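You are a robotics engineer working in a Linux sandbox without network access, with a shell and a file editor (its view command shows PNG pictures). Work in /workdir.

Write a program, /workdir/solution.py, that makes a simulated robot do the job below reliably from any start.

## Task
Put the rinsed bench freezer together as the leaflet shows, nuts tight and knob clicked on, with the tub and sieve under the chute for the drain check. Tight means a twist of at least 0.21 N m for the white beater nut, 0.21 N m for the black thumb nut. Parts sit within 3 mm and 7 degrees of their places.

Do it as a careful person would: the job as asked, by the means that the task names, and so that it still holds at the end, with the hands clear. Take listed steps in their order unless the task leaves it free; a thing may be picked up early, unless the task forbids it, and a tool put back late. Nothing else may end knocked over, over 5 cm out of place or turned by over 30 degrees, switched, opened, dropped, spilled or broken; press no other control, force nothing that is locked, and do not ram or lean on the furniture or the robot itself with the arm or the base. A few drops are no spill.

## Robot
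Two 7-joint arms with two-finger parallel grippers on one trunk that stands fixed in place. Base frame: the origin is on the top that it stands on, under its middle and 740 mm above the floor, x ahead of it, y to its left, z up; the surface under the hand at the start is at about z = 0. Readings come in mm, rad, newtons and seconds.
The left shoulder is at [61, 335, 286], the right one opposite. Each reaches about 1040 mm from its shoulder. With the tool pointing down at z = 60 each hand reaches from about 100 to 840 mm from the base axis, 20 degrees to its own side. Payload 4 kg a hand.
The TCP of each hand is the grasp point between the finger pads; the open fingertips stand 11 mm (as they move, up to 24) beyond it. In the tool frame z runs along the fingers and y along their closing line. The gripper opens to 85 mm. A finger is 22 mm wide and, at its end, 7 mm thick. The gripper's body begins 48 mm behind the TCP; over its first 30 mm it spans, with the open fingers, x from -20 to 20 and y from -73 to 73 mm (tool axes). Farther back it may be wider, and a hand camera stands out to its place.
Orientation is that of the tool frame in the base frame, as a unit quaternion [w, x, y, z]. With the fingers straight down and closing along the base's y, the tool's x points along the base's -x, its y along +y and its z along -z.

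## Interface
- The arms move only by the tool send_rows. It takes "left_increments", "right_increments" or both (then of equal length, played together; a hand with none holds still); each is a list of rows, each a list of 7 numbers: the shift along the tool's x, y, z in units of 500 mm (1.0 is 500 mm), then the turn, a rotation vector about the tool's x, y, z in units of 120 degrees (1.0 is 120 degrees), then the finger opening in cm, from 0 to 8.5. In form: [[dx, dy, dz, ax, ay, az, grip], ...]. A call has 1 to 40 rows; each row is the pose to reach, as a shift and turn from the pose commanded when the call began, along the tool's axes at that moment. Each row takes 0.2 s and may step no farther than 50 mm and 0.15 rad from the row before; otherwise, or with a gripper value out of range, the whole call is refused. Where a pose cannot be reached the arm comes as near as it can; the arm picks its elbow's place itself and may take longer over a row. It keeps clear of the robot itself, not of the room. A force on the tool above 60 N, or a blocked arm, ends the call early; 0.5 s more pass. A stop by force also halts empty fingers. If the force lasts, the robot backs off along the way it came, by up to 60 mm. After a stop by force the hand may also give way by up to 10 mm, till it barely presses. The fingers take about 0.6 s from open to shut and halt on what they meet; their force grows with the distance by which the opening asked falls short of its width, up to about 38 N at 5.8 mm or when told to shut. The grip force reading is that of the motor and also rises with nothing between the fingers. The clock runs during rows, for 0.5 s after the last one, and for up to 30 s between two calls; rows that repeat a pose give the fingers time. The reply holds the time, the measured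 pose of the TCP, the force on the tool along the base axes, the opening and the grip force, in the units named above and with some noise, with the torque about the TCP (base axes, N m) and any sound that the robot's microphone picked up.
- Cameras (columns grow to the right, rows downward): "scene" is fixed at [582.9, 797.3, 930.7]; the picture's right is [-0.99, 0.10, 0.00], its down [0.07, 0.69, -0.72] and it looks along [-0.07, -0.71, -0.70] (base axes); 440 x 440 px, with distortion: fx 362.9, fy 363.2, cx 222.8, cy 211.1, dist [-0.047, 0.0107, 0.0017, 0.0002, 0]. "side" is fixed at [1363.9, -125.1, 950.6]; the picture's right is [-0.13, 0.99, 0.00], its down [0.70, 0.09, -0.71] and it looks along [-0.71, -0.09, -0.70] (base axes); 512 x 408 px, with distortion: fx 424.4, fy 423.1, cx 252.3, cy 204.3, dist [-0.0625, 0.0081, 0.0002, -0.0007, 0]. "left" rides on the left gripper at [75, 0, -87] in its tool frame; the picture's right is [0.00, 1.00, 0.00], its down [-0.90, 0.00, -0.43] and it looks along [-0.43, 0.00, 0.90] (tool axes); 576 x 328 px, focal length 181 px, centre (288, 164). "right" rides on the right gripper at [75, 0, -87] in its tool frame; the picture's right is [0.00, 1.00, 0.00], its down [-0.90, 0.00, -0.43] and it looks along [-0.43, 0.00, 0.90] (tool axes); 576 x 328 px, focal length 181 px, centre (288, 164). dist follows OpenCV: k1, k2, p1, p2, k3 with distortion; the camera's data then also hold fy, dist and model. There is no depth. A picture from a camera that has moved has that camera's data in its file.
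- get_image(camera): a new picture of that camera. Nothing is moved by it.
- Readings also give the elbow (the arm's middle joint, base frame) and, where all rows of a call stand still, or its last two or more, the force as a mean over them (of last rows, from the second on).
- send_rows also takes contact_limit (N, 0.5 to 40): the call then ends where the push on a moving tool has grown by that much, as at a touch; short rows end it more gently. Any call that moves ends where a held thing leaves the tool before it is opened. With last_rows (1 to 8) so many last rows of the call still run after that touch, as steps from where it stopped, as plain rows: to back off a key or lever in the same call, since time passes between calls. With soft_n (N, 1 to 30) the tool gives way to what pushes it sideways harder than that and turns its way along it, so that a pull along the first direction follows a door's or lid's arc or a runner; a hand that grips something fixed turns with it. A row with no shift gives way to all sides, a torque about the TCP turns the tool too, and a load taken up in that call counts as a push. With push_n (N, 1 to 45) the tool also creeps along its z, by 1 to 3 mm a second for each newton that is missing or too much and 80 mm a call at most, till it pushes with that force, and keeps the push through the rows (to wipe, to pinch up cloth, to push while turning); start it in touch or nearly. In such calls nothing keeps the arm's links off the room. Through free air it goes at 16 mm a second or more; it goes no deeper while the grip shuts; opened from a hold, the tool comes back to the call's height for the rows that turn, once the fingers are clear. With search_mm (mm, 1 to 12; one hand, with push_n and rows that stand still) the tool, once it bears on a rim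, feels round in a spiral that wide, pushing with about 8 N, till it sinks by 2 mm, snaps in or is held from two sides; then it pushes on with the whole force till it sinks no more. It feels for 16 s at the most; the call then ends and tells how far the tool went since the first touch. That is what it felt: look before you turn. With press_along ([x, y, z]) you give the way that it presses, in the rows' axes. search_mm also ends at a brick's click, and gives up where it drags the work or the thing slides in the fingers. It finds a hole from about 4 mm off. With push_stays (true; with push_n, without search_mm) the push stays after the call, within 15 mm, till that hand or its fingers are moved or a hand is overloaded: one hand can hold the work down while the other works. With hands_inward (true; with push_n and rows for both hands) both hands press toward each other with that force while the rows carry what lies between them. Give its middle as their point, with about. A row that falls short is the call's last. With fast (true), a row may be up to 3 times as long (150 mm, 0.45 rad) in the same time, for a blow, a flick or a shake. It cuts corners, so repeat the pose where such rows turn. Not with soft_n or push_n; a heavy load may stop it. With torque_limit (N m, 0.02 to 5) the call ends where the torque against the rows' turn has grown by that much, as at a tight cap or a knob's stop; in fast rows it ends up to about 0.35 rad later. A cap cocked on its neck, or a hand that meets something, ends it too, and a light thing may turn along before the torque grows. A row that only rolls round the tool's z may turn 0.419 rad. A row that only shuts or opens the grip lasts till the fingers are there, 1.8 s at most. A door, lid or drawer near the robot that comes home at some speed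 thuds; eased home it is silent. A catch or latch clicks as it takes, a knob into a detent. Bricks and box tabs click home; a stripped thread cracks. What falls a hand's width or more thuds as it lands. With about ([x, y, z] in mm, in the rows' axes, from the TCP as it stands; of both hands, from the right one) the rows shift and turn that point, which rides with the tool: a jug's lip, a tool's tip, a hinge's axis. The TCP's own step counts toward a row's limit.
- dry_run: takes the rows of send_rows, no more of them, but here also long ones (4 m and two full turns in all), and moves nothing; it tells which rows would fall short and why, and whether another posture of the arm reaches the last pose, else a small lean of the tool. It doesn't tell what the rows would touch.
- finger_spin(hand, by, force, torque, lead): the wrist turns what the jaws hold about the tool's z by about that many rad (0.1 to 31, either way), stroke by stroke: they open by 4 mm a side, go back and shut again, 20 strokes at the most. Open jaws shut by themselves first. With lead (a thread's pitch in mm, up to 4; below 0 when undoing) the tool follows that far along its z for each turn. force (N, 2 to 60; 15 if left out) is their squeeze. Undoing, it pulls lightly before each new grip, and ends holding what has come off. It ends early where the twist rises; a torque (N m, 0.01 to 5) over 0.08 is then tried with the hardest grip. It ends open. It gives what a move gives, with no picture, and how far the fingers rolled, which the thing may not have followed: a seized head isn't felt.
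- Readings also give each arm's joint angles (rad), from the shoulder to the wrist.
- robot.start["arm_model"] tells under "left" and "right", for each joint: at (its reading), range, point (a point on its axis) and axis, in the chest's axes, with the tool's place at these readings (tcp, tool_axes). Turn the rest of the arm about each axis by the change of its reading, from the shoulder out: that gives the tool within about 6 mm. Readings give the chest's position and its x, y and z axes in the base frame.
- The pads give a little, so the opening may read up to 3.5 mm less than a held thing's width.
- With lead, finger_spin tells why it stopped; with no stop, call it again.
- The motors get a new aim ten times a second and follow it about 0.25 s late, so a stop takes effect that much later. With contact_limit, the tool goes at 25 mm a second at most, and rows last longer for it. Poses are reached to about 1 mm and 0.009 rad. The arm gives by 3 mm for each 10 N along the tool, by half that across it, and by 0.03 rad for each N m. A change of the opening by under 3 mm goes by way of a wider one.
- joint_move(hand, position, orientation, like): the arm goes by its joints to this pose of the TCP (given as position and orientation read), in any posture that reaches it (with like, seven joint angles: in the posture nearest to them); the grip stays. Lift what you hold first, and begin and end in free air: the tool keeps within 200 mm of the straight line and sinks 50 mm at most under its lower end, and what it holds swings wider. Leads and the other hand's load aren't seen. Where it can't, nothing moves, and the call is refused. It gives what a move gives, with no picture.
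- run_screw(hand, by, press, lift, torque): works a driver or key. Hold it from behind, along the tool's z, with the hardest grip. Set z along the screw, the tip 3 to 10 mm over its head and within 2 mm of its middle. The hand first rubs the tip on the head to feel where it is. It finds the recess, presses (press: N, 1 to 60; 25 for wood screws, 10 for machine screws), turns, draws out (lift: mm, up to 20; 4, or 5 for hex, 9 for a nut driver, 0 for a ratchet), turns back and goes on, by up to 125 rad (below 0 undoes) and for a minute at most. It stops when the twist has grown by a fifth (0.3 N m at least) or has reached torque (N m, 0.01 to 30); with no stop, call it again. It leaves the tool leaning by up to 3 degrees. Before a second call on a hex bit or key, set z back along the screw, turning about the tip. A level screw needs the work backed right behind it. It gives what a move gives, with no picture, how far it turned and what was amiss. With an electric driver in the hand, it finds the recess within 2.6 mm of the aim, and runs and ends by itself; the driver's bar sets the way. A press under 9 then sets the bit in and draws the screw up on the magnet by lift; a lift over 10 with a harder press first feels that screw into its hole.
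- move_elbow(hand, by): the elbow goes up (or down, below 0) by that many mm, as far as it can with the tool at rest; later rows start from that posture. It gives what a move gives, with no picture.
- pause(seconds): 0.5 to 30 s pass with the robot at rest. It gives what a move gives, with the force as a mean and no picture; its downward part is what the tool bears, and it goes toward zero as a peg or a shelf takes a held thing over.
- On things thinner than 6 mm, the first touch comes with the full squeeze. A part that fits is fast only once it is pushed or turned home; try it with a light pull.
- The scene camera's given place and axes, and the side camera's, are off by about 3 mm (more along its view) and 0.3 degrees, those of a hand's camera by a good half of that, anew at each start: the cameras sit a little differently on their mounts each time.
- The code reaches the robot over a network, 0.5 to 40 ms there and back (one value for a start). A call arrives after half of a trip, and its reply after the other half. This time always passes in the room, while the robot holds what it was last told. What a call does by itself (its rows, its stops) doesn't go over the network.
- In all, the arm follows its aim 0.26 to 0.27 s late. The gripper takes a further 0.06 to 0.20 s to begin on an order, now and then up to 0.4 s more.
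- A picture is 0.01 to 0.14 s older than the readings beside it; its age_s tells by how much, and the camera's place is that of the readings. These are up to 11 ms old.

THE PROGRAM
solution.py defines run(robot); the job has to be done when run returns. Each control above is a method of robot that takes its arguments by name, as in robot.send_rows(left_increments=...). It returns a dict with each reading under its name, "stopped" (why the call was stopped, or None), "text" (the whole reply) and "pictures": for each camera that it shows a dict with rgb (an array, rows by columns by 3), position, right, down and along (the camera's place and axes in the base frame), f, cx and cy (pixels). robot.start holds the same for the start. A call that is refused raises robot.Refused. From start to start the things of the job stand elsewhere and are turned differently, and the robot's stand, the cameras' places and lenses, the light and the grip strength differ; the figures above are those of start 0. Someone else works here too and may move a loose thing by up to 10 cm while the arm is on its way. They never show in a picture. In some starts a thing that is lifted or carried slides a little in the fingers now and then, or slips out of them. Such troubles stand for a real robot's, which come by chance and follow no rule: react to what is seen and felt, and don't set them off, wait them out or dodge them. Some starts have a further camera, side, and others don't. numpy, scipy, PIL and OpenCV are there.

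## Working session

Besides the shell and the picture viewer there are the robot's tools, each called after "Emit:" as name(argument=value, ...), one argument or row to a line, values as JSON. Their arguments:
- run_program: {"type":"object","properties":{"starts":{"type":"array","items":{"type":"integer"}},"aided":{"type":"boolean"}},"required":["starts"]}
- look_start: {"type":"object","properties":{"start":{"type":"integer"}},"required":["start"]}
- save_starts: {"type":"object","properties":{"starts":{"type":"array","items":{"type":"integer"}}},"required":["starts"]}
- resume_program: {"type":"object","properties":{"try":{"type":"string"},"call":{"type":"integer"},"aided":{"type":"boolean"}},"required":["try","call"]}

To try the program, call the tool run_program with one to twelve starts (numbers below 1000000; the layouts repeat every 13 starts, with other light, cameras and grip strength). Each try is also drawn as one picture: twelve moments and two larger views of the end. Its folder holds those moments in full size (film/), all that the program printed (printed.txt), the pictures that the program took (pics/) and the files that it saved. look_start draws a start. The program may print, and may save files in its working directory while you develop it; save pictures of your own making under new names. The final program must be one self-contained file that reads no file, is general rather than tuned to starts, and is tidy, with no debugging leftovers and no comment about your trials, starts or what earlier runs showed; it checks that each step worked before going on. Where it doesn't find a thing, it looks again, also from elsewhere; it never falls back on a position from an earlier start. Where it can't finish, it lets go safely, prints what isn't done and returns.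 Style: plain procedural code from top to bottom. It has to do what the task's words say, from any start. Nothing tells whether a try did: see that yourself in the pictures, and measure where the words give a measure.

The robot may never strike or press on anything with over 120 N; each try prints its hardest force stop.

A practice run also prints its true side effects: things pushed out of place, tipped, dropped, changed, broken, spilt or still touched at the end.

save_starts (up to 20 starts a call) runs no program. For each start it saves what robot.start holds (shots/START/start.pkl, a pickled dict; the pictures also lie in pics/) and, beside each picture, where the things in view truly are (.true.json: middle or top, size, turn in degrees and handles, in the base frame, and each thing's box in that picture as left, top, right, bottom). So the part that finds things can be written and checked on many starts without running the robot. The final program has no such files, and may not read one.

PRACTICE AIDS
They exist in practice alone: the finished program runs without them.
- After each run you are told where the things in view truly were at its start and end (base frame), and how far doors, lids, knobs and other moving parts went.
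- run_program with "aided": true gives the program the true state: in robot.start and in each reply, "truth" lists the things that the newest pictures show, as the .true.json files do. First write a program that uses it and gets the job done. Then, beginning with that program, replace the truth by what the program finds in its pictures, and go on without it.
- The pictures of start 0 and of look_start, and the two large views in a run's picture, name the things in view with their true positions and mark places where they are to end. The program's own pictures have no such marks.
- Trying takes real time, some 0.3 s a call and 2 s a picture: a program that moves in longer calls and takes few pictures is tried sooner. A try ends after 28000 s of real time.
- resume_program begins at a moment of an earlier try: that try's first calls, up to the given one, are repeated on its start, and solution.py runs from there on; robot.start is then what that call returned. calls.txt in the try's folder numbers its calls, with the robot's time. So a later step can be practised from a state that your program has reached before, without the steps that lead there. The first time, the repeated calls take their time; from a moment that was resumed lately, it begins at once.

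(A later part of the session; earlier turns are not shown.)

View /workdir/runs/024_start39/film.png

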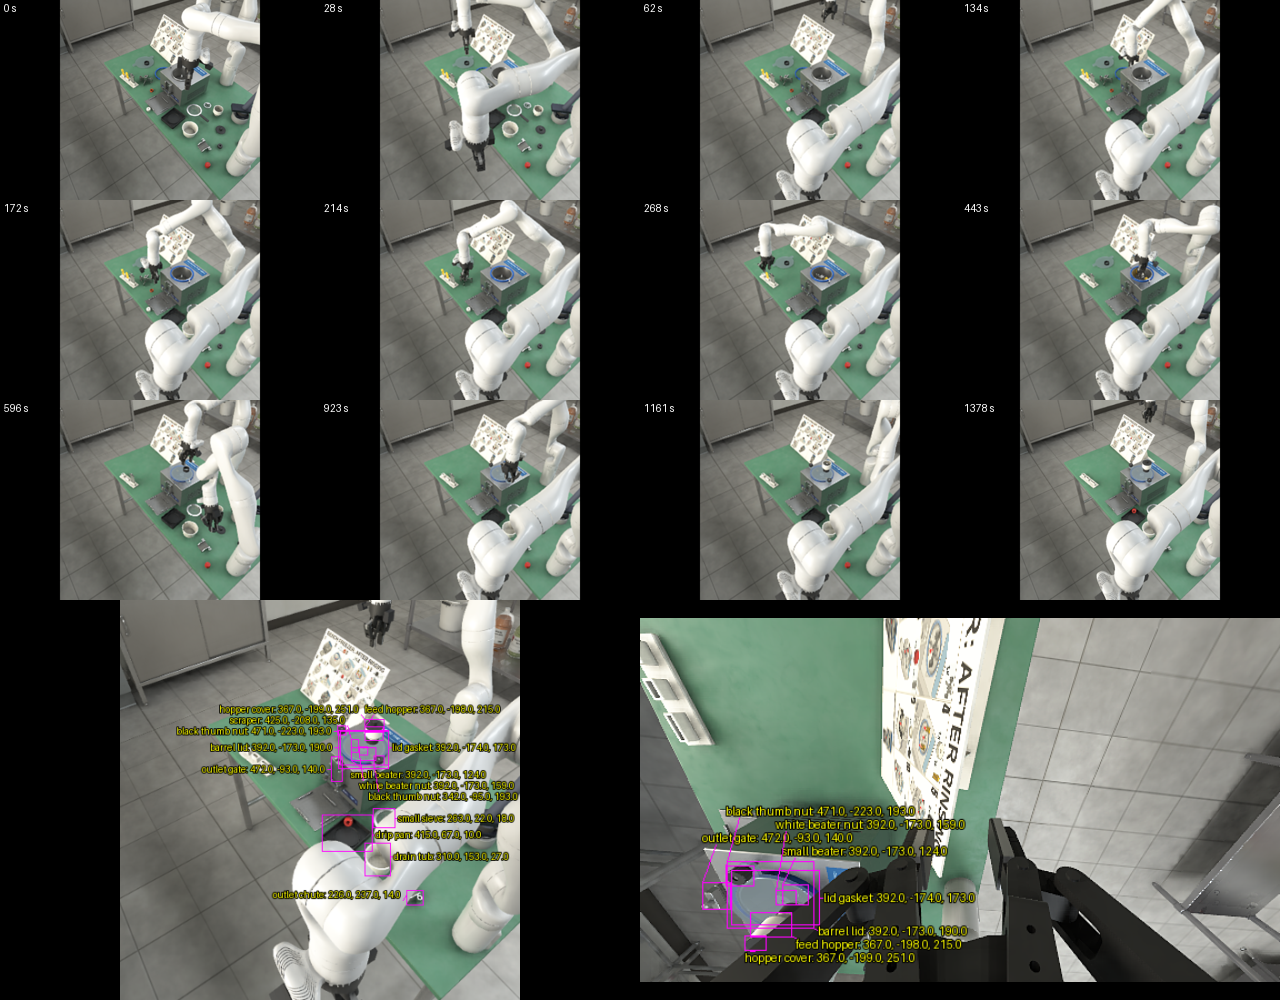

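```bash
cd /workdir; wc -l src/*.py dev_head.py; cat mk.sh; cat src/10_shapes.py
```

```text
  253 src/10_shapes.py
  249 src/20_motion.py
  162 src/30_vision.py
  211 src/35_find.py
  220 src/40_plan.py
  125 src/50_survey.py
  346 src/60_handle.py
   20 src/70_run.py
   96 dev_head.py
 1682 total
#!/bin/bash
cd /workdir; cat src/[0-8]*.py dev_head.py "$@" > solution.py; python3 -m py_compile solution.py
"""Puts the bench freezer together in the leaflet's order.

Lengths are in mm and angles in degrees. A pose is a 4 x 4 matrix in the base frame. Every thing has
its own frame, with the origin under its middle and z up; the freezer's lies under the barrel's
axis, with x toward the outlet.
"""
from itertools import islice

import cv2
import numpy as np
from scipy.spatial.transform import Rotation

# ---------------------------------------------------------------- poses

inv = np.linalg.inv
norm = np.linalg.norm


def at(x=0.0, y=0.0, z=0.0, yaw=0.0):
    return moved([x, y, z, 0, 0, yaw])


def moved(step):
    """The pose that shifts by step[:3] and turns by the rotation vector step[3:]."""
    pose = np.eye(4)
    pose[:3, :3] = Rotation.from_rotvec(step[3:], degrees=True).as_matrix()
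    pose[:3, 3] = step[:3]
    return pose


def step_of(pose):
    return np.r_[pose[:3, 3], Rotation.from_matrix(pose[:3, :3]).as_rotvec(degrees=True)]


def gap(first, second):
    """Distance and angle between two poses."""
    step = step_of(inv(first) @ second)
    return norm(step[:3]), norm(step[3:])


def apply(pose, points):
    return np.asarray(points, float) @ pose[:3, :3].T + pose[:3, 3]


def yaw_of(pose):
    return np.degrees(np.arctan2(pose[1, 0], pose[0, 0]))


def tilt_of(pose):
    return np.degrees(np.arccos(np.clip(pose[2, 2], -1, 1)))


def wrap(angle):
    return (angle + 180) % 360 - 180


def raised(pose, height):
    return at(z=height) @ pose


def backed(pose, distance):
    """A tool pose drawn back along the fingers."""
    return pose @ at(z=-distance)


DOWN = np.diag([1.0, -1, -1, 1])  # fingers down, the hand's camera toward +x

# ---------------------------------------------------------------- shapes
# A shape is a list of upright prisms, solid or hollow. Each says which of its edges show in a
# picture: none, those of its top, or all.

NONE, TOP, ALL = 0, 1, 2
SOLID = 1000.0


def box(x0, x1, y0, y1, z0, z1, edges=ALL, wall=SOLID):
    return [(x0 + x1) / 2, (y0 + y1) / 2, abs(x1 - x0) / 2, abs(y1 - y0) / 2, 0, wall, z0, z1, edges]


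def disc(radius, z0, z1, edges=ALL, bore=0, x=0, y=0):
    return [x, y, 0, 0, radius, radius - bore if bore else SOLID, z0, z1, edges]


def pair(prism, axis):
    """A prism and its mirror image along x or y."""
    other = list(prism)
    other['xy'.index(axis)] *= -1
    return [prism, other]


SHAPES = {name: np.array(prisms, float) for name, prisms in {
    'freezer': [
        box(-148.4, 94.4, -110.1, 110.1, 0, 167.8, TOP, wall=15),
        box(-138.8, -93.2, -94.7, 94.7, 167.8, 168.7, TOP),  # label
        box(-145, -63, -105, 105, 0, 167.8, NONE), box(63, 90, -105, 105, 0, 167.8, NONE),
        *pair(box(-65, 65, 63, 105, 0, 167.8, NONE), 'y'), disc(90, 0, 167.8, NONE, bore=63),
        disc(67.5, 167.8, 176.3, TOP, bore=62.7),  # neck
        disc(63, 0, 95, NONE), disc(6, 95, 162, NONE),  # floor and shaft
        *pair(disc(4, 167.8, 200, NONE, x=19.7, y=91), 'y'),  # studs
        box(94, 121, -27, 27, 85, 149.5, NONE),  # gate guide
        *pair(box(94, 138, 25, 39.5, 74, 82, NONE), 'y'),
        *pair(disc(2.5, 82, 100.5, NONE, x=131.2, y=32), 'y'),  # chute pins
        box(94, 251.7, -75, 75, 0, 5.5, NONE)],
    'seal': [disc(12.6, 0, 12, bore=8.3)],
    'gasket': [disc(77, 0, 10, bore=68.8)],
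    'beater': [
        box(-11.1, 11.1, -13.4, 13.4, 0, 52, TOP, wall=6.6),
        *pair(box(33.9, 50.1, -7.4, 7.4, 10, 40, TOP, wall=3.3), 'x'),
        *pair(box(11, 34, -2, 2, 10, 36, NONE), 'x'), *pair(box(-2, 2, 13, 53.7, 10, 24, TOP), 'y')],
    'scraper': [
        box(-12.3, 4.3, -6, 6, 46, 66.5), box(-12, -2, -3.7, 3.7, 0, 46),
        box(-2, 12.3, -1.5, 1.5, 0, 46, NONE)],
    'rack': [
        box(-144, 35, -25, 25, 0, 8, TOP), box(-25, 25, -7, 7, 8, 29, NONE),
        box(-80.4, -46.4, -9.5, 9.5, 8, 29, NONE), box(-134.4, -100.4, -9.5, 9.5, 8, 29, NONE)],
    'gate': [box(-20.5, 20.5, -3, 3, 0, 76), box(-20.5, 20.5, -6, 6, 76, 88), disc(5, 88, 100, TOP)],
    'white nut': [disc(13.7, 0, 18, bore=3.2)],
    'black nut': [disc(13.6, 0, 18, bore=4)],
    'knob': [disc(12.8, 0, 23)],
    'lid': [
        disc(78.1, 0, 6), *pair(disc(14, 0, 6, bore=4.55, x=91.1, y=-20), 'x'),
        *pair(box(70, 86, -31, -9, 0, 6, NONE), 'x'), disc(21.5, 6, 24, bore=18.8, y=36.6)],
    'hopper': [disc(29.2, 28, 58, TOP, bore=25.2), disc(24, 18, 28, NONE), disc(18, 0, 18, NONE)],
    'guard': [disc(25, 0, 5, TOP, bore=18.6), disc(5.5, 0, 22, TOP)],
    'cover': [disc(29.4, 3, 8), disc(8, 8, 26, NONE), disc(24, 0, 3, NONE)],
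    'pan': [
        box(-52.2, 52.2, -62.1, 62.1, 0, 20, wall=3), disc(41.9, 3, 9.4, TOP, bore=38.9),
        box(-50, 50, -60, 60, 0, 3, NONE)],
    'tub': [
        disc(46.1, 48, 53.1, TOP, bore=41.7), disc(43.5, 38, 48, NONE, bore=40),
        disc(41.5, 22, 38, NONE, bore=38), disc(39, 0, 22, NONE)],
    'sieve': [
        disc(48.5, 28, 31.4, TOP, bore=39.7), disc(40, 18, 28, NONE, bore=39), disc(33, 0, 18, NONE),
        box(48, 117.6, -6.7, 6.7, 28, 35)],
    'chute': [
        *pair(disc(7.15, 11, 26, bore=3.15, x=32, y=16.3), 'x'),
        *pair(box(19.9, 23, -11.7, 25.2, 8, 27.7, TOP), 'x'),
        *pair(box(19.9, 23, -24, -11.7, 0, 22, NONE), 'x'), box(-20, 20, -24, 25, 0, 10, NONE)],
    'leaflet': [box(-16 * k - 16, -16 * k, -212, 212, 0, 30 * k + 30, NONE) for k in range(9)],
    'stand': [disc(58, 0, 110, NONE), box(-130, 35, -35, 35, 0, 130, NONE), disc(30, 0, 900, NONE, x=-95)],
    'arm foot': [disc(64, 0, 350, NONE)],
}.items()}
PARTS = ['gasket', 'seal', 'beater', 'scraper 1', 'scraper 2', 'white nut', 'lid', 'black nut 1', 'black nut 2',
         'hopper', 'guard', 'cover', 'gate', 'knob', 'pan', 'tub', 'sieve', 'chute']  # in the leaflet's order
# kind: the turn after which a thing that is not round looks the same
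PERIODS = {'freezer': 360, 'leaflet': 360, 'rack': 360, 'scraper': 360, 'lid': 360, 'sieve': 360,
           'chute': 360, 'beater': 180, 'gate': 180, 'pan': 180}
# kind: the turns about its x by which it lies toppled
TOPPLED = {'scraper': (87, -87), 'gate': (87.7,), 'seal': (90,), 'white nut': (90,), 'black nut': (90,),
           'knob': (90,), 'hopper': (90,)}


def kind_of(name):
    return name.rstrip(' 12')


def shape_of(name):
    return SHAPES[kind_of(name)]


def tip_of(opening):
    """How far the fingertips stand beyond the TCP."""
    return np.sqrt(57.5 ** 2 - (opening / 2 - 5.5) ** 2) - 33


def hand_shape(opening):
    """The gripper and wrist in the tool frame; the fingers come first."""
    tip, inner = tip_of(opening), opening / 2
    knuckle = 64 + opening / 8
    middle = (inner + 32 + knuckle) / 2
    return np.array([
        *pair(box(-11, 11, inner, inner + 7.5, tip - 38, tip), 'y'),
        *pair(box(-11, 11, inner + 7, inner + 12.5, tip - 41, tip - 4), 'y'),
        *pair(box(-14, 14, inner, inner + 32, tip - 56, tip - 42), 'y'),
        *pair(box(-18, 18, inner / 2, middle, tip - 76, tip - 56), 'y'),
        box(-20, 20, -knuckle, knuckle, -95, tip - 76), box(-19, 19, -26, 26, -95, -48),
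        box(-56, -30, -19, 19, -122, -84), box(40, 101, -17, 17, -122, -82),
        box(30, 82, -48, 48, -168, -133), disc(40, -200, -100), disc(47, -340, -270)])


def side_distance(shape, points):
    """Distance, seen from above, of each point to each prism; below 0 inside."""
    q = np.abs(points[..., None, :2] - shape[:, :2]) - shape[:, 2:4]
    x, y = q[..., 0], q[..., 1]
    side = np.hypot(np.maximum(x, 0), np.maximum(y, 0)) + np.minimum(np.maximum(x, y), 0) - shape[:, 4]
    return np.maximum(side, -side - shape[:, 5])


def distance(shape, points):
    """Distance of each point to a shape; below 0 inside."""
    side = side_distance(shape, points)
    up = np.maximum(shape[:, 6] - points[..., None, 2], points[..., None, 2] - shape[:, 7])
    return (np.hypot(np.maximum(side, 0), np.maximum(up, 0)) + np.minimum(np.maximum(side, up), 0)).min(-1)


def segment(start, end, spacing, margin):
    """Rows of point and direction along a straight edge."""
    start, end = np.array(start, float), np.array(end, float)
    length = norm(end - start)
    margin = min(margin, length / 2)
    along = np.linspace(margin, length - margin, int((length - 2 * margin) / spacing) + 2)[:, None]
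    way = (end - start) / length
    return np.c_[start + along * way, np.tile(way, (len(along), 1))]


def outline(prism, inset, z, spacing, margin=0.0):
    """Rows of point and direction round a prism at the height z."""
    x, y, half_x, half_y, radius = prism[:5]
    if radius:
        radius = radius - inset
        turn = np.linspace(0, 2 * np.pi, max(10, int(6.3 * radius / spacing)), endpoint=False)
        cos, sin = np.cos(turn), np.sin(turn)
        return np.c_[x + radius * cos, y + radius * sin, z + 0 * turn, -sin, cos, 0 * turn]
    corners = [(x + i * (half_x - inset), y + j * (half_y - inset), z)
               for i, j in ((-1, -1), (1, -1), (1, 1), (-1, 1))]
    return np.vstack([segment(corners[k - 1], corners[k], spacing, margin) for k in range(4)])


def hull_points(shape, spacing):
    return np.vstack([outline(prism, 0, z, spacing)[:, :3] for prism in shape for z in prism[6:8]])


def radius_of(shape):
    return (norm(np.abs(shape[:, :2]) + shape[:, 2:4], axis=1) + shape[:, 4]).max()


def bounds(shape, pose):
    """The lowest and the highest corner of the box round a shape in this pose."""
    points = apply(pose, hull_points(shape, 3))
    return points.min(0), points.max(0)


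def crown(name, pose):
    """The point over a thing's middle at the height of its top."""
    low, high = bounds(shape_of(name), pose)
    return np.r_[(low + high)[:2] / 2, high[2]]


def toppled(pose):
    return tilt_of(pose) > 45


def put_at(name, pose, spot, turn=0):
    """The pose, shifted and turned so that the thing rests on the table with its middle over the spot."""
    low, high = bounds(shape_of(name), pose)
    return at(*spot, turn) @ at(*-(low + high)[:2] / 2, -low[2]) @ pose


def rests_of(name):
    """The poses in which a thing lies toppled over the origin."""
    return [put_at(name, moved([0, 0, 0, turn, 0, 0]), (0, 0, 0)) for turn in TOPPLED.get(kind_of(name), ())]
```

```bash
cd /workdir; cat src/20_motion.py
```

```text
# ---------------------------------------------------------------- the arms

HANDS = ('right', 'left')
OPEN = 85.0
CAMERA = (75, 0, -87)  # its place in the tool frame
WRIST = 310.0  # from the TCP back to the wrist's bend
NEAR, FAR = 262.0, 724.0  # what the arm spans well from shoulder to wrist
STRAY = 100.0  # how far someone else may have moved a loose thing

job = {}  # the robot, its newest readings and the state of the work
aims = {}  # hand: the commanded pose
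openings = {}  # hand: the commanded opening
places = {}  # thing: its pose, for all that are not in a hand
held = {}  # hand: the thing in it and that thing's pose in the tool frame
fitted = {}  # part: the plan by which it came into its seat
barred = []  # hands and poses at which an arm has fallen short


class Trouble(Exception):
    """A step went wrong and has to be begun anew."""


class Stuck(Exception):
    """The job cannot be finished."""


def call(control, **arguments):
    reply = getattr(job['robot'], control)(**arguments)
    job.update(reply)
    job['heard'] = job.get('heard', '') + reply['text'].partition('heard:')[2]
    return reply


def tool(hand):
    w, x, y, z = job[hand + '_orientation']
    pose = at(*job[hand + '_position'])
    pose[:3, :3] = Rotation.from_quat([x, y, z, w]).as_matrix()
    return pose


def width(hand):
    return job[hand + '_width']


def loose():
    return [name for name in PARTS if name not in fitted]


def other_than(hand):
    return HANDS[hand == 'right']


def shoulder(hand):
    points = job['arm_model'][hand]['point']
    return np.r_[points[0][:2], points[1][2]] + job['chest position']


def obstacles():
    """All that the hands have to keep clear of."""
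    return places | {f'arm foot {k + 1}': at(*shoulder(hand)[:2]) for k, hand in enumerate(HANDS)}


def fall_short(hand, pose):
    barred.append((hand, pose))
    raise Trouble(f'the {hand} hand does not get to {pose[:3, 3].round()}')


def heading(hand, point):
    way = np.asarray(point)[:2] - shoulder(hand)[:2]
    return np.degrees(np.arctan2(way[1], way[0]))


def wrist_of(pose):
    return apply(pose, [0, 0, -WRIST])


def roll_of(hand, pose):
    """How far the camera's side of the hand is turned from the arm's heading."""
    return wrap(np.degrees(np.arctan2(pose[0, 1], -pose[1, 1])) - heading(hand, wrist_of(pose)))


def strain(hand, pose):
    """By how many mm a pose lies outside of what the arm spans well; below 0 inside."""
    way = wrist_of(pose) - shoulder(hand)
    return max(norm(way) - FAR, NEAR - norm(way), 200 - norm(way[:2]))


def within_reach(hand, pose):
    """The pose, leaned about the TCP as far as the arm needs to get there."""
    way = wrist_of(pose) - shoulder(hand)
    axis = np.array([way[1], -way[0], 0]) / norm(way[:2]) * (1 if norm(way[:2]) > 350 else -1)
    pose = pose.copy()
    for _ in range(45):
        if strain(hand, pose) <= 0:
            break
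        pose[:3, :3] = moved(np.r_[0, 0, 0, axis])[:3, :3] @ pose[:3, :3]
    return pose


def plain_posture(hand, pose):
    """Joint angles for a pose, with the elbow straight over the line to the wrist."""
    way = wrist_of(pose) - shoulder(hand)
    upper, lower, span = 421.0, 314.0, np.clip(norm(way), 250, 733)
    elbow = np.pi - np.arccos((upper ** 2 + lower ** 2 - span ** 2) / (2 * upper * lower))
    lift = np.arctan2(norm(way[:2]), way[2]) - np.arcsin(lower * np.sin(elbow) / span)
    head = np.arctan2(way[1], way[0])
    wrist = Rotation.from_euler('ZY', [head, lift + elbow]).as_matrix().T @ pose[:3, :3]
    sign = 1 if hand == 'right' else -1
    return np.degrees([sign * head, lift, 0, elbow, -sign * np.arctan2(wrist[1, 2], wrist[0, 2]),
                       np.arccos(np.clip(wrist[2, 2], -1, 1)), sign * np.arctan2(wrist[2, 1], wrist[2, 0])])


def rows_along(start, poses, step):
    """Poses one row apart that lead from start through the given ones."""
    rows = []
    for pose in poses:
        change = step_of(inv(start) @ pose)
        count = int(max(norm(change[:3]) / step, norm(change[3:]) / 8.4)) + 1
        rows += [start @ moved(change * k / count) for k in range(1, count + 1)]
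        start = pose
    return rows


def increments(hand, rows):
    units = np.array([500, 500, 500, 120, 120, 120])
    return {hand + '_increments': [
        [*map(float, step_of(inv(aims[hand]) @ row) / units), float(openings[hand]) / 10] for row in rows]}


def move(hand, *poses, step=48.0, **options):
    """Goes through the poses in straight lines. Returns why it ended early, or None."""
    rows = rows_along(aims[hand], poses, step)
    for first in range(0, len(rows), 40):
        batch = rows[first:first + 40]
        reply = call('send_rows', **increments(hand, batch), **options)
        ended = reply['stopped'] or ('out of reach' if 'out of reach' in reply['text'] else None)
        off, turned = gap(tool(hand), batch[-1])
        aims[hand] = tool(hand) if ended or off > 2.5 or turned > 1 else batch[-1]
        if ended:
            return ended
    return None


def set_fingers(hand, opening):
    openings[hand] = float(np.clip(opening, 0, OPEN))
    call('send_rows', **increments(hand, [aims[hand]]))


def straighten(hand, pose):
    """Brings the arm to a pose in free air by its joints, in the plain posture."""
    x, y, z, w = map(float, Rotation.from_matrix(pose[:3, :3]).as_quat())
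    try:
        call('joint_move', hand=hand, position=[*map(float, pose[:3, 3])], orientation=[w, x, y, z],
             like=[*map(float, np.radians(plain_posture(hand, pose)))])
    except job['robot'].Refused as refusal:
        print(f'The {hand} arm keeps its posture: {refusal}')
    aims[hand] = tool(hand)


def body_points(hand):
    """Points on the hand and on what it holds, in the tool frame."""
    points = hull_points(hand_shape(width(hand) if hand in held else openings[hand]), 16)
    if hand in held:
        name, grip = held[hand]
        points = np.vstack([points, apply(grip, hull_points(shape_of(name), 12))])
    return points


def clearance(points, things):
    """The least distance of the points to the things, as far as it is under 15 mm."""
    least = 15.0
    for name, pose in things.items():
        shape, local = shape_of(name), apply(inv(pose), points)
        local = local[(norm(local[:, :2], axis=1) < radius_of(shape) + 15) & (local[:, 2] < shape[:, 7].max() + 15)]
        if len(local):
            least = min(least, distance(shape, local).min())
    return least


def lift_needed(points, margin):
    """How far points must rise to pass with this margin over the table and all on it, even if it was moved."""
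    lift = margin - points[:, 2].min()
    for name, pose in places.items():
        shape, around = shape_of(name), margin + STRAY * (name in loose() and pose[2, 3] < 50)
        if toppled(pose):
            shape, pose = np.array([box(*np.ravel(bounds(shape, pose), 'F'))]), at()
        local = apply(inv(pose), points)
        local = local[norm(local[:, :2], axis=1) < radius_of(shape) + around]
        over = side_distance(shape, local) < around
        if over.any():
            lift = max(lift, (shape[:, 7] - local[:, 2:])[over].max() + margin)
    return lift


def route(hand, goal, margin=16.0):
    """Poses that swing the hand round its shoulder to the goal, or as near over it as is safe."""
    centre = shoulder(hand)
    ends, leans = [], []
    for pose in (aims[hand], goal):
        yaw = heading(hand, wrist_of(pose)) + roll_of(hand, pose)
        ends.append([norm(pose[:2, 3] - centre[:2]), heading(hand, pose[:3, 3]), pose[2, 3], yaw])
        leans.append(step_of(inv(at(*pose[:3, 3], yaw) @ DOWN) @ pose))
    first, last = np.array(ends)
    change = np.abs(last - first)
    length = np.hypot(change[0], np.radians(change[1]) * max(first[0], last[0]))
    count = int(max(np.hypot(length, change[2]) / 40, np.hypot(change[3], norm(leans[1] - leans[0])) / 7.5)) + 1
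    points = body_points(hand)
    poses, lifts = [], []
    for share in np.linspace(0, 1, 2 * count + 1):
        radius, head, z, yaw = first + (last - first) * share
        x, y = centre[:2] + radius * np.array([np.cos(np.radians(head)), np.sin(np.radians(head))])
        poses.append(at(x, y, z, yaw) @ DOWN @ moved(leans[0] + (leans[1] - leans[0]) * share))
        lifts.append(max(0, lift_needed(apply(within_reach(hand, poses[-1]), points), margin)))
    heights = np.array([pose[2, 3] for pose in poses]) + lifts
    apart = np.abs(np.subtract.outer(range(len(poses)), range(len(poses))))
    heights = (heights - 12 * np.maximum(apart - 2, 0)).max(1)
    heights = np.r_[heights[::2], poses[-1][2, 3] + lifts[-1]]
    poses = [within_reach(hand, raised(pose, z - pose[2, 3])) for pose, z in zip(poses[::2] + poses[-1:], heights)]
    return [pose for pose, before in zip(poses, [aims[hand]] + poses) if max(gap(pose, before)) > 0.5]


def park(hand):
    """Takes the hand out of the other one's way."""
    side = -1 if hand == 'right' else 1
    x, y = shoulder(hand)[:2] + [330, side * 260]
    travel(hand, at(x, y, 340, side * 38) @ DOWN)


def travel(hand, goal):
    """Takes the hand through free air to the goal, or as near over it as is safe."""
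    other = other_than(hand)
    side = -1 if other == 'right' else 1
    if side * (tool(other)[1, 3] - goal[1, 3]) < 330 and side * tool(other)[1, 3] < 500:
        park(other)
    for _ in range(3):
        poses = route(hand, goal)
        ended = move(hand, *poses)
        if ended not in (None, 'out of reach'):
            raise Trouble(f'the {hand} hand was stopped on its way: {ended}')
        if not ended and abs(job[hand + '_joint angles'][2]) < 0.9:
            return
        lift = lift_needed(apply(tool(hand), body_points(hand)), 60)
        if lift > 0:
            move(hand, within_reach(hand, raised(aims[hand], lift)))
        straighten(hand, within_reach(hand, aims[hand]))
    if move(hand, *route(hand, goal)):
        fall_short(hand, goal)
```

```bash
cd /workdir; cat src/30_vision.py src/35_find.py
```

```text
# ---------------------------------------------------------------- pictures

mounts = {}  # hand: the step from its camera's given place to its true one
TRIALS = np.random.default_rng(0).uniform(-1, 1, (4000, 9))


def view_of(camera, picture):
    """A picture with its camera's pose and lens."""
    pose = at(*picture['position'])
    axes = np.array([picture['right'], picture['down'], picture['along']]).T
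    pose[:3, :3] = Rotation.from_matrix(axes).as_matrix()
    return {'camera': camera, 'pose': pose, 'image': cv2.GaussianBlur(np.float32(picture['rgb']), (0, 0), 0.5),
            'focal': np.array([picture['f'], picture.get('fy', picture['f'])]),
            'centre': np.array([picture['cx'], picture['cy']]) - 0.5,
            'bend': picture.get('dist', [0, 0])[:2], 'free': np.ones(picture['rgb'].shape[:2], np.uint8)}


def hand_view(hand, picture):
    """The same for a hand's camera, with its mount corrected and the fingers masked out."""
    view = view_of(hand, picture)
    view['pose'] = view['pose'] @ moved(mounts[hand])
    for prism in hand_shape(width(hand))[:10]:
        corners = project(view, apply(tool(hand), hull_points([prism], 100)))
        cv2.fillConvexPoly(view['free'], cv2.convexHull(corners.clip(-3000, 3000).round().astype(np.int32)), 0)
    view['free'] = cv2.erode(view['free'], np.ones((5, 5), np.uint8), borderValue=0)
    return view


def look(hand):
    call('pause', seconds=0.5)
    return hand_view(hand, call('get_image', camera=hand)['pictures'][hand])


def project(view, points):
    local = apply(inv(view['pose']), points)
    flat = local[..., :2] / np.maximum(local[..., 2:], 1)
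    square = np.minimum((flat ** 2).sum(-1, keepdims=True), 2)
    return flat * (1 + view['bend'][0] * square + view['bend'][1] * square ** 2) * view['focal'] + view['centre']


def sample(image, pixels, mode=cv2.INTER_LINEAR):
    """The image at a table of pixel positions; 0 outside of it."""
    return cv2.remap(image, pixels.clip(-9, 9999).astype(np.float32), None, mode)


def hidden(eye, points, things):
    """Which points the given things hide from the eye."""
    way = eye - points
    way /= norm(way, axis=1, keepdims=True)
    rays = points[:, None] + way[:, None] * (1.5 * 1.13 ** np.arange(44))[:, None]
    blocked = np.zeros(rays.shape[:2], bool)
    for name, pose in things.items():
        shape, local = shape_of(name), apply(inv(pose), rays)
        near = (norm(local[..., :2], axis=2) < radius_of(shape)) & (local[..., 2] < shape[:, 7].max())
        blocked[near] |= distance(shape, local[near]) < -0.1
    return blocked.any(1)


def edges_seen(view, name, pose):
    """Rows of point and direction, in the thing's frame, on those of its edges that a view shows."""
    shape = shape_of(name)
    eye = apply(inv(pose), view['pose'][:3, 3])
    rows = []
    for index, prism in enumerate(shape):
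        x, y, half_x, half_y, radius, wall, foot, top, edges = prism
        spacing = np.clip((half_x + half_y + radius) / 12, 1.5, 8)
        found = [outline(prism, inset, top, spacing, spacing) for inset in (0, wall) if edges and inset < SOLID]
        if edges == ALL:
            found.append(outline(prism, 0, foot, spacing, spacing))
            across = np.array([y - eye[1], eye[0] - x]) * radius / max(1, np.hypot(y - eye[1], eye[0] - x))
            posts = [across, -across] if radius else [(i * half_x, j * half_y) for i in (1, -1) for j in (1, -1)]
            if top - foot > 11:
                found += [segment((x + i, y + j, foot), (x + i, y + j, top), 3, 3) for i, j in posts]
        for part in found:
            rows.append(part[distance(np.delete(shape, index, 0), part[:, :3]) > 0.3] if len(shape) > 1 else part)
    rows = np.vstack(rows)
    points = apply(pose, rows[:, :3])
    free = sample(view['free'], project(view, points)[None], cv2.INTER_NEAREST)[0] > 0
    return rows[free & ~hidden(view['pose'][:3, 3], points, {**places, name: pose})]


def contrast_across(view, pose, edges, reach):
    """For each edge point its normal in the picture and the colour step at quarter pixels along it."""
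    pixels = project(view, apply(pose, edges[:, :3]))
    along = project(view, apply(pose, edges[:, :3] + 0.1 * edges[:, 3:])) - pixels
    along /= norm(along, axis=1, keepdims=True) + 1e-9
    normals = along[:, ::-1] * [-1, 1]
    lines = pixels[:, None] + normals[:, None] * (np.arange(-4 * reach - 2, 4 * reach + 3) / 4)[:, None]
    colours = sum(sample(view['image'], lines + k * along[:, None], cv2.INTER_CUBIC) for k in (-0.8, 0, 0.8)) / 3
    return normals, norm(colours[:, 4:] - colours[:, :-4], axis=2) / np.sqrt(colours[:, 2:-2].mean(2).clip(20) / 128)


def match_edges(name, scene, spread):
    """Fits a thing's edges to pictures.

    scene(values) gives the views and the thing's pose; spread says how far each value may be from 0.
    Returns the values and the share of the edges that were found where they should be.
    """
    spread = np.array(spread, float)
    values = np.zeros(len(spread))
    for stage in range(5):
        views, pose = scene(values)
        if stage in (0, 2):
            edges = [edges_seen(view, name, pose) for view in views]
            used = [k for k in range(len(views)) if len(edges[k]) > 5]
            if not used:
                return values, 0.0

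        def pixels(trial):
            cameras, place = scene(trial)
            return np.vstack([project(cameras[k], apply(place, edges[k][:, :3])) for k in used])

        reach = (16, 5, 3, 2, 2)[stage]
        normals, contrast = map(np.vstack, zip(*(contrast_across(views[k], pose, edges[k], reach) for k in used)))
        now = pixels(values)
        slopes = np.array([((pixels(values + 0.01 * unit) - now) * normals).sum(1) / 0.01
                           for unit in np.eye(len(values))]).T
        each = np.arange(len(slopes))
        if stage < 2:
            trials = TRIALS[:, :len(values)] * spread * (1, 0.25)[stage] * (np.arange(len(TRIALS)) > 0)[:, None]
            gain = cv2.GaussianBlur(np.sqrt(contrast.clip(0, 60)), (0, 1), (3, 1.5)[stage])
            some = each[::len(each) // 400 + 1]
            index = (4 * (trials @ slopes[some].T + reach)).round().astype(int).clip(0, 8 * reach)
            doubt = 1 - 0.02 * (((values + trials) / spread) ** 2).sum(1)
            values = values + trials[(gain[some, index].mean(1) * doubt).argmax()]
            continue
        offsets = np.arange(1, 8 * reach) / 4 - reach
        peaks = (contrast[:, 1:-1] >= contrast[:, 2:]) & (contrast[:, 1:-1] > contrast[:, :-2])
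        best = (peaks * np.sqrt(contrast[:, 1:-1]) * np.exp(-2 * (offsets / reach) ** 2)).argmax(1)
        left, peak, right = (contrast[each, best + k] for k in range(3))
        shifts = offsets[best] + np.clip((left - right) / np.minimum(left - 2 * peak + right, -1e-6), -2, 2) / 8
        strength = np.clip((peak - 5) / 15, 0, 1) * peaks[each, best]
        prior, change = 1 / spread ** 2, np.zeros(len(values))
        for scale in (1.0, 0.7, 0.5, 0.4, 0.3, 0.3):
            weights = strength / (1 + ((shifts - slopes @ change) / scale) ** 2)
            change = np.linalg.solve(slopes.T @ (slopes * weights[:, None]) + np.diag(prior),
                                     slopes.T @ (weights * shifts) - prior * values)
        values = values + change
    return values, float((strength * np.exp(-((shifts - slopes @ change) / 0.8) ** 2)).mean())


def refine(name, views, pose, spread, frame=None):
    """The pose near the given one that fits the views, and how well; spread goes by the frame's axes."""
    frame = pose if frame is None else frame

    def scene(values):
        return views, frame @ moved(values) @ inv(frame) @ pose

    values, quality = match_edges(name, scene, np.maximum(spread, 0.01))
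    return scene(values)[1], quality


def calibrate(views, pose):
    """The freezer's pose and the step that corrects the camera's mount, from views of its top."""
    def scene(values):
        return ([{**view, 'pose': view['pose'] @ moved(values[3:])} for view in views],
                pose @ at(values[0], values[1], 0, values[2]))

    values, quality = match_edges('freezer', scene, [4, 4, 1.5, 3, 3, 3, 0.3, 0.3, 0.3])
    return scene(values)[1], values[3:], quality


# ---------------------------------------------------------------- finding things
# A pattern lists patches that have a colour (weight above 0) or lack it, each at its prism's top.


def round_pattern(colour, radius, bore, z):
    """A ring or disc of one colour with the green table round it."""
    return [(colour, 1, [disc(radius - 1, 0, z, bore=bore)]), ('green', -1, [disc(radius - 1, 0, z, bore=bore)]),
            ('green', 1, [disc(radius + 11, 0, z, bore=radius + 4)])]


PATTERNS = {
    'freezer': [
        ('blue', 1.5, [box(-136, -96, -92, 92, 0, 168)]),
        ('blue', -1, [box(-88, 90, -106, 106, 0, 168), box(-160, -72, -115, 115, 0, 168, wall=16)]),
        ('green', -2, [box(-145, 90, -106, 106, 0, 168)]),
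        ('green', 0.5, [box(-175, 120, -135, 135, 0, 168, wall=20)])],
    'leaflet': [
        ('white', 1, [box(-30, -4, -205, 205, 0, 15)]), ('green', -1, [box(-30, -4, -205, 205, 0, 15)]),
        ('green', 0.7, [box(6, 30, -205, 205, 0, 15)]), ('green', 0.3, pair(box(-30, 0, 222, 245, 0, 15), 'y'))],
    'gasket': [('blue', 2, [disc(76, 0, 10, bore=70)]), ('blue', -2, [disc(62, 0, 10), disc(95, 0, 10, bore=84)])],
    'pan': [
        ('black', 1, [box(-50, 50, -60, 60, 0, 20)]), ('green', -1, [box(-50, 50, -60, 60, 0, 20, wall=8)]),
        ('green', 1, [box(-64, 64, -74, 74, 0, 20, wall=8)])],
    'rack': [
        ('white', 1, [box(-142, 33, -23, 23, 0, 8, wall=10)]), ('green', -1, [box(-142, 33, -23, 23, 0, 8)]),
        ('green', 0.7, [box(-157, 48, -38, 38, 0, 8, wall=9)]),
        ('yellow', 0.6, [box(-73, -61, -5, 5, 0, 66), box(-127, -115, -5, 5, 0, 66)])],
    'scraper': [('yellow', 2, [box(-11, 3, -5, 5, 0, 66)]), ('yellow', -2, [box(-24, 16, -18, 18, 0, 66, wall=6)])],
    'gate': [(colour, weight, [box(-19, 19, -5, 5, 0, 88)])
             for colour, weight in (('steel', 2.4), ('green', -1), ('white', -1))],
    'lid': [
        ('steel', 1, [disc(75, 0, 6)]), ('green', -1, [disc(75, 0, 6)]), ('green', 1, [disc(95, 0, 6, bore=83)]),
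        ('green', -0.5, pair(disc(12, 0, 6, x=91, y=-20), 'x')), ('black', 0.3, [disc(20, 0, 24, y=36.6)])],
    'tub': round_pattern('white', 46.1, 41, 53) + [('green', -0.5, [disc(38, 0, 53)])],
    'knob': round_pattern('red', 12.8, 0, 23),
    'seal': round_pattern('orange', 12.6, 8, 12),
    'cover': round_pattern('black', 29.4, 0, 8),
    'sieve': round_pattern('steel', 48.5, 40, 31) + [
        ('black', 0.5, [box(62, 115, -5, 5, 0, 35)]), ('green', -0.5, [box(62, 115, -5, 5, 0, 35)])],
    'hopper': round_pattern('white', 29.2, 24, 58) + [('green', -0.5, [disc(22, 0, 58)])],
    'guard': round_pattern('steel', 25, 19, 5) + [('green', -0.5, [disc(5, 0, 5)])],
    'beater': [
        ('green', -2.2, [box(-9, 9, -11, 11, 0, 52)]),
        ('green', -1.8, pair(box(36, 48, -6, 6, 0, 40), 'x')), ('green', -1.5, pair(box(-2, 2, 16, 52, 0, 24), 'y')),
        ('green', 2.5, [box(14 * i, 40 * i, 17 * j, 45 * j, 0, 24) for i in (1, -1) for j in (1, -1)])],
    'white nut': round_pattern('white', 13.7, 4, 18),
    'black nut': round_pattern('black', 13.6, 0, 18),
    'chute': [
        ('steel', 0.5, [box(-21, 21, -22, 22, 0, 15)]), ('green', -1, [box(-21, 21, -22, 22, 0, 15)]),
        ('green', -1, pair(disc(6.5, 0, 26, x=32, y=16.3), 'x')),
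        ('green', 1.5, [*pair(box(28, 38, -24, 3, 0, 15), 'x'), *pair(box(-30, 30, 30, 38, 0, 15), 'y')])],
}
IN_RACK = {'scraper': (-63.4, -117.4), 'gate': (0,)}  # kind: its slots along the rack
RACK_END = at(-109, yaw=180)  # the rack, turned end for end
tints = {}  # camera: the table's colour in its pictures


def colours_of(view):
    """For each pixel, how far it is of each colour; the green table sets the white balance."""
    if 'colours' not in view:
        image = view['image']
        red, green, blue = image.transpose(2, 0, 1)
        table = (green > 1.15 * red) & (green > 1.08 * blue) & (green > 50) & (view['free'] > 0)
        if table.mean() > 0.04 or view['camera'] not in tints:
            tints[view['camera']] = np.median(image[table], 0) if table.any() else np.array([108, 150, 122])
        red, green, blue = (image / tints[view['camera']] * [0.72, 1, 0.81]).astype(np.float32).transpose(2, 0, 1)

        def over(value, low, high):
            return np.clip((value - low) / (high - low), 0, 1)

        brightest = np.maximum(np.maximum(red, green), blue)
        warm = over((red - blue) / (red + 0.1), 0.25, 0.5)
        hue = (green - blue) / np.maximum(red - blue, 0.05)
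        greenness = over((green - red) / (green + 0.1), 0.08, 0.17) * over((green - blue) / (green + 0.1), 0, 0.09)
        bluish = over((blue - red) / (blue + 0.1), 0.25, 0.45) * over(blue / (green + 0.01), 1.05, 1.25)
        grey = (1 - greenness) * (1 - warm) * (1 - bluish)
        view['colours'] = {
            'green': greenness, 'blue': bluish, 'red': warm * over(hue, 0.16, 0.08),
            'orange': warm * over(hue, 0.08, 0.16) * over(hue, 0.6, 0.45), 'yellow': warm * over(hue, 0.45, 0.6),
            'black': grey * over(brightest, 0.8, 0.58), 'steel': grey * over(brightest, 0.45, 0.7),
            'white': grey * over(np.minimum(red, blue), 0.8, 1.1)}
    return view['colours']


def plan_view(views, colour, z, corner, cells, size):
    """How far each cell of a level grid at the height z has a colour in the views that show it."""
    rows, columns = np.mgrid[:cells, :cells]
    points = np.dstack([corner[0] + size * columns, corner[1] + size * rows, z + 0 * rows])
    total, count = np.zeros((2, cells, cells), np.float32)
    screens = {'freezer': SHAPES['freezer'][:1], 'leaflet': SHAPES['leaflet'], 'arm foot': SHAPES['arm foot']}
    bodies = [apply(pose, hull_points(screens[kind_of(name)], 300))
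              for name, pose in obstacles().items() if kind_of(name) in screens and z < 160]
    for view in views:
        eye, pixels = view['pose'][:3, 3], project(view, points)
        free = sample(view['free'], pixels, cv2.INTER_NEAREST)
        for body in bodies:
            shadow = eye + (body - eye) * (eye[2] - z) / np.maximum(eye[2] - np.maximum(body[:, 2:], z), 20)
            shadow = np.vstack([shadow, body])[:, :2]
            cv2.fillConvexPoly(free, cv2.convexHull(((shadow - corner) / size).round().astype(np.int32)), 0)
        weight = free * ((eye[2] - z) / norm(points - eye, axis=2)) ** 4
        total += weight * sample(colours_of(view)[colour], pixels)
        count += weight
    return total / (count + 0.005)


def pattern_of(name, rest):
    """A thing's pattern as it stands, or as it lies toppled in this rest."""
    pattern = PATTERNS[kind_of(name)]
    if toppled(rest):
        boxes = [box(*np.ravel(bounds([prism], rest), 'F')) for prism in shape_of(name)]
        (x0, y0, _), (x1, y1, top) = bounds(shape_of(name), rest)
        pattern = [(pattern[0][0], 1, boxes), ('green', -1, boxes),
                   ('green', 1, [box(x0 - 12, x1 + 12, y0 - 12, y1 + 12, 0, top, wall=8)])]
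    return [(colour, weight, np.array(prisms, float)) for colour, weight, prisms in pattern]


def candidates(name, views, centre, span, count, rest=np.eye(4)):
    """The poses within span of the centre where a thing's pattern fits best, with their scores."""
    pattern = pattern_of(name, rest)
    radius = max(radius_of(prisms) for _, _, prisms in pattern)
    size = np.clip(radius / 20, 2.5, 7)
    corner, cells = np.asarray(centre[:2]) - span - radius, int(2 * (span + radius) / size)
    taken = np.zeros((cells, cells), np.uint8)
    for other, pose in places.items():
        if other != name and (other != 'rack' or kind_of(name) not in IN_RACK or toppled(rest)):
            for prism in shape_of(other):
                rim = apply(pose, outline(prism, 0, prism[7], 6)[:, :3])[:, :2]
                rim = ((rim - corner) / size).round().astype(np.int32)
                if prism[7] > 5.5:
                    cv2.polylines(taken, [rim], True, 1, int(8 / size))
                if other != 'gasket':
                    cv2.fillPoly(taken, [rim], 1)
    plans = {(colour, z): np.where(taken, 0.7 * (colour == 'green'), plan_view(views, colour, z, corner, cells, size))
             for colour, z in {(colour, prisms[0, 7]) for colour, _, prisms in pattern}}
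    half = int(radius / size) + 1
    rows, columns = np.mgrid[-half:half + 1, -half:half + 1] * size
    stencil = np.dstack([columns, rows, 0 * rows])
    period = 360 if toppled(rest) else PERIODS.get(kind_of(name), 1)
    best, turned = np.full((cells, cells), -9.0), np.zeros((cells, cells))
    for yaw in np.arange(0, period, np.degrees(1.6 * size / radius)):
        score = 0
        for colour, weight, prisms in pattern:
            mask = np.clip(0.5 - side_distance(prisms, apply(at(yaw=-yaw), stencil)).min(2) / size, 0, 1)
            score = score + cv2.filter2D(np.float32(plans[colour, prisms[0, 7]]), -1, weight * mask / mask.sum(),
                                         borderType=cv2.BORDER_CONSTANT)
        turned[score > best] = yaw
        best = np.maximum(best, score)
    found = []
    for _ in range(count):
        row, column = np.unravel_index(best.argmax(), best.shape)
        found.append((at(corner[0] + size * column, corner[1] + size * row, 0, turned[row, column]) @ rest, best.max()))
        cv2.circle(best, (int(column), int(row)), int(max(16, radius / 4) / size), -9, -1)
    return found


def settle(name, views, pose, play):
    """Fits a thing that lies at most play mm from this pose, and just as level, to its nearest views."""
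    views = sorted(views, key=lambda view: norm(view['pose'][:3, 3] - pose[:3, 3]))[:3]
    turn = min(12, np.degrees(play / radius_of(shape_of(name))))
    turn *= toppled(pose) or (kind_of(name) in PERIODS and kind_of(name) not in IN_RACK)
    return refine(name, views, pose, [play, play, 0, 0, 0, turn], at(*crown(name, pose)))


def in_slot(name, pose):
    return kind_of(name) in IN_RACK and not toppled(pose) and 4 < pose[2, 3] < 20


def free_slots(name, rack):
    """The poses in which a part can stand in the rack."""
    slots = [rack @ at(x, 0, 8, yaw) for x in IN_RACK[kind_of(name)] for yaw in (0, 180)]
    return [slot for slot in slots
            if all(other in ('rack', name) or gap(slot, pose)[0] > 25 for other, pose in places.items())]


def find_racked(name, views):
    racks = [places['rack'], places['rack'] @ RACK_END] if 'rack' in places else []
    return [settle(name, views, slot, 2.5) + (candidates(name, views, slot[:3, 3], 4, 1)[0][1],)
            for rack in racks for slot in free_slots(name, rack)]


def find_loose(name, views, centre, span, rest):
    return [settle(name, views, pose, 6) + (score,) for pose, score in candidates(name, views, centre, span, 3, rest)]


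def find(name, views, centre, span, fallen):
    """A thing's pose on the table within span of the centre, or None; if it may have fallen, in any rest."""
    if name == 'leaflet':
        pose, score = candidates(name, views, apply(places['freezer'], [-140, -400, 0]), 200, 1)[0]
        return pose if score > 1.4 else None
    fits = find_racked(name, views) if kind_of(name) in IN_RACK else find_loose(name, views, centre, span, at())
    for rest in rests_of(name) if fallen else ():
        fits += find_loose(name, views, centre, span, rest)
    pose, quality, score = max(fits, key=lambda fit: 2 * fit[1] + fit[2], default=(None, 0, 0))
    return pose if quality > 0.3 and quality + score > 1.8 else None


def take_stock(names, views, centre, span, fallen=()):
    """Finds these things anew, the plainest first, so that they cannot pass for the others.

    Returns the former poses of those that did not show.
    """
    before = {name: places.pop(name) for name in names if name in places}
    for name in sorted(names, key=lambda name: (name in fallen, list(PATTERNS).index(kind_of(name)))):
        pose = find(name, views, centre, span, name in fallen)
        if pose is not None:
            # Without the scrapers, the rack's two ends look alike.
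            turned = name == 'rack' and 'scraper 2' in fitted and name in before and gap(pose, before[name])[1] > 90
            places[name] = pose @ RACK_END if turned else pose
    return {name: pose for name, pose in before.items() if name not in places}
```

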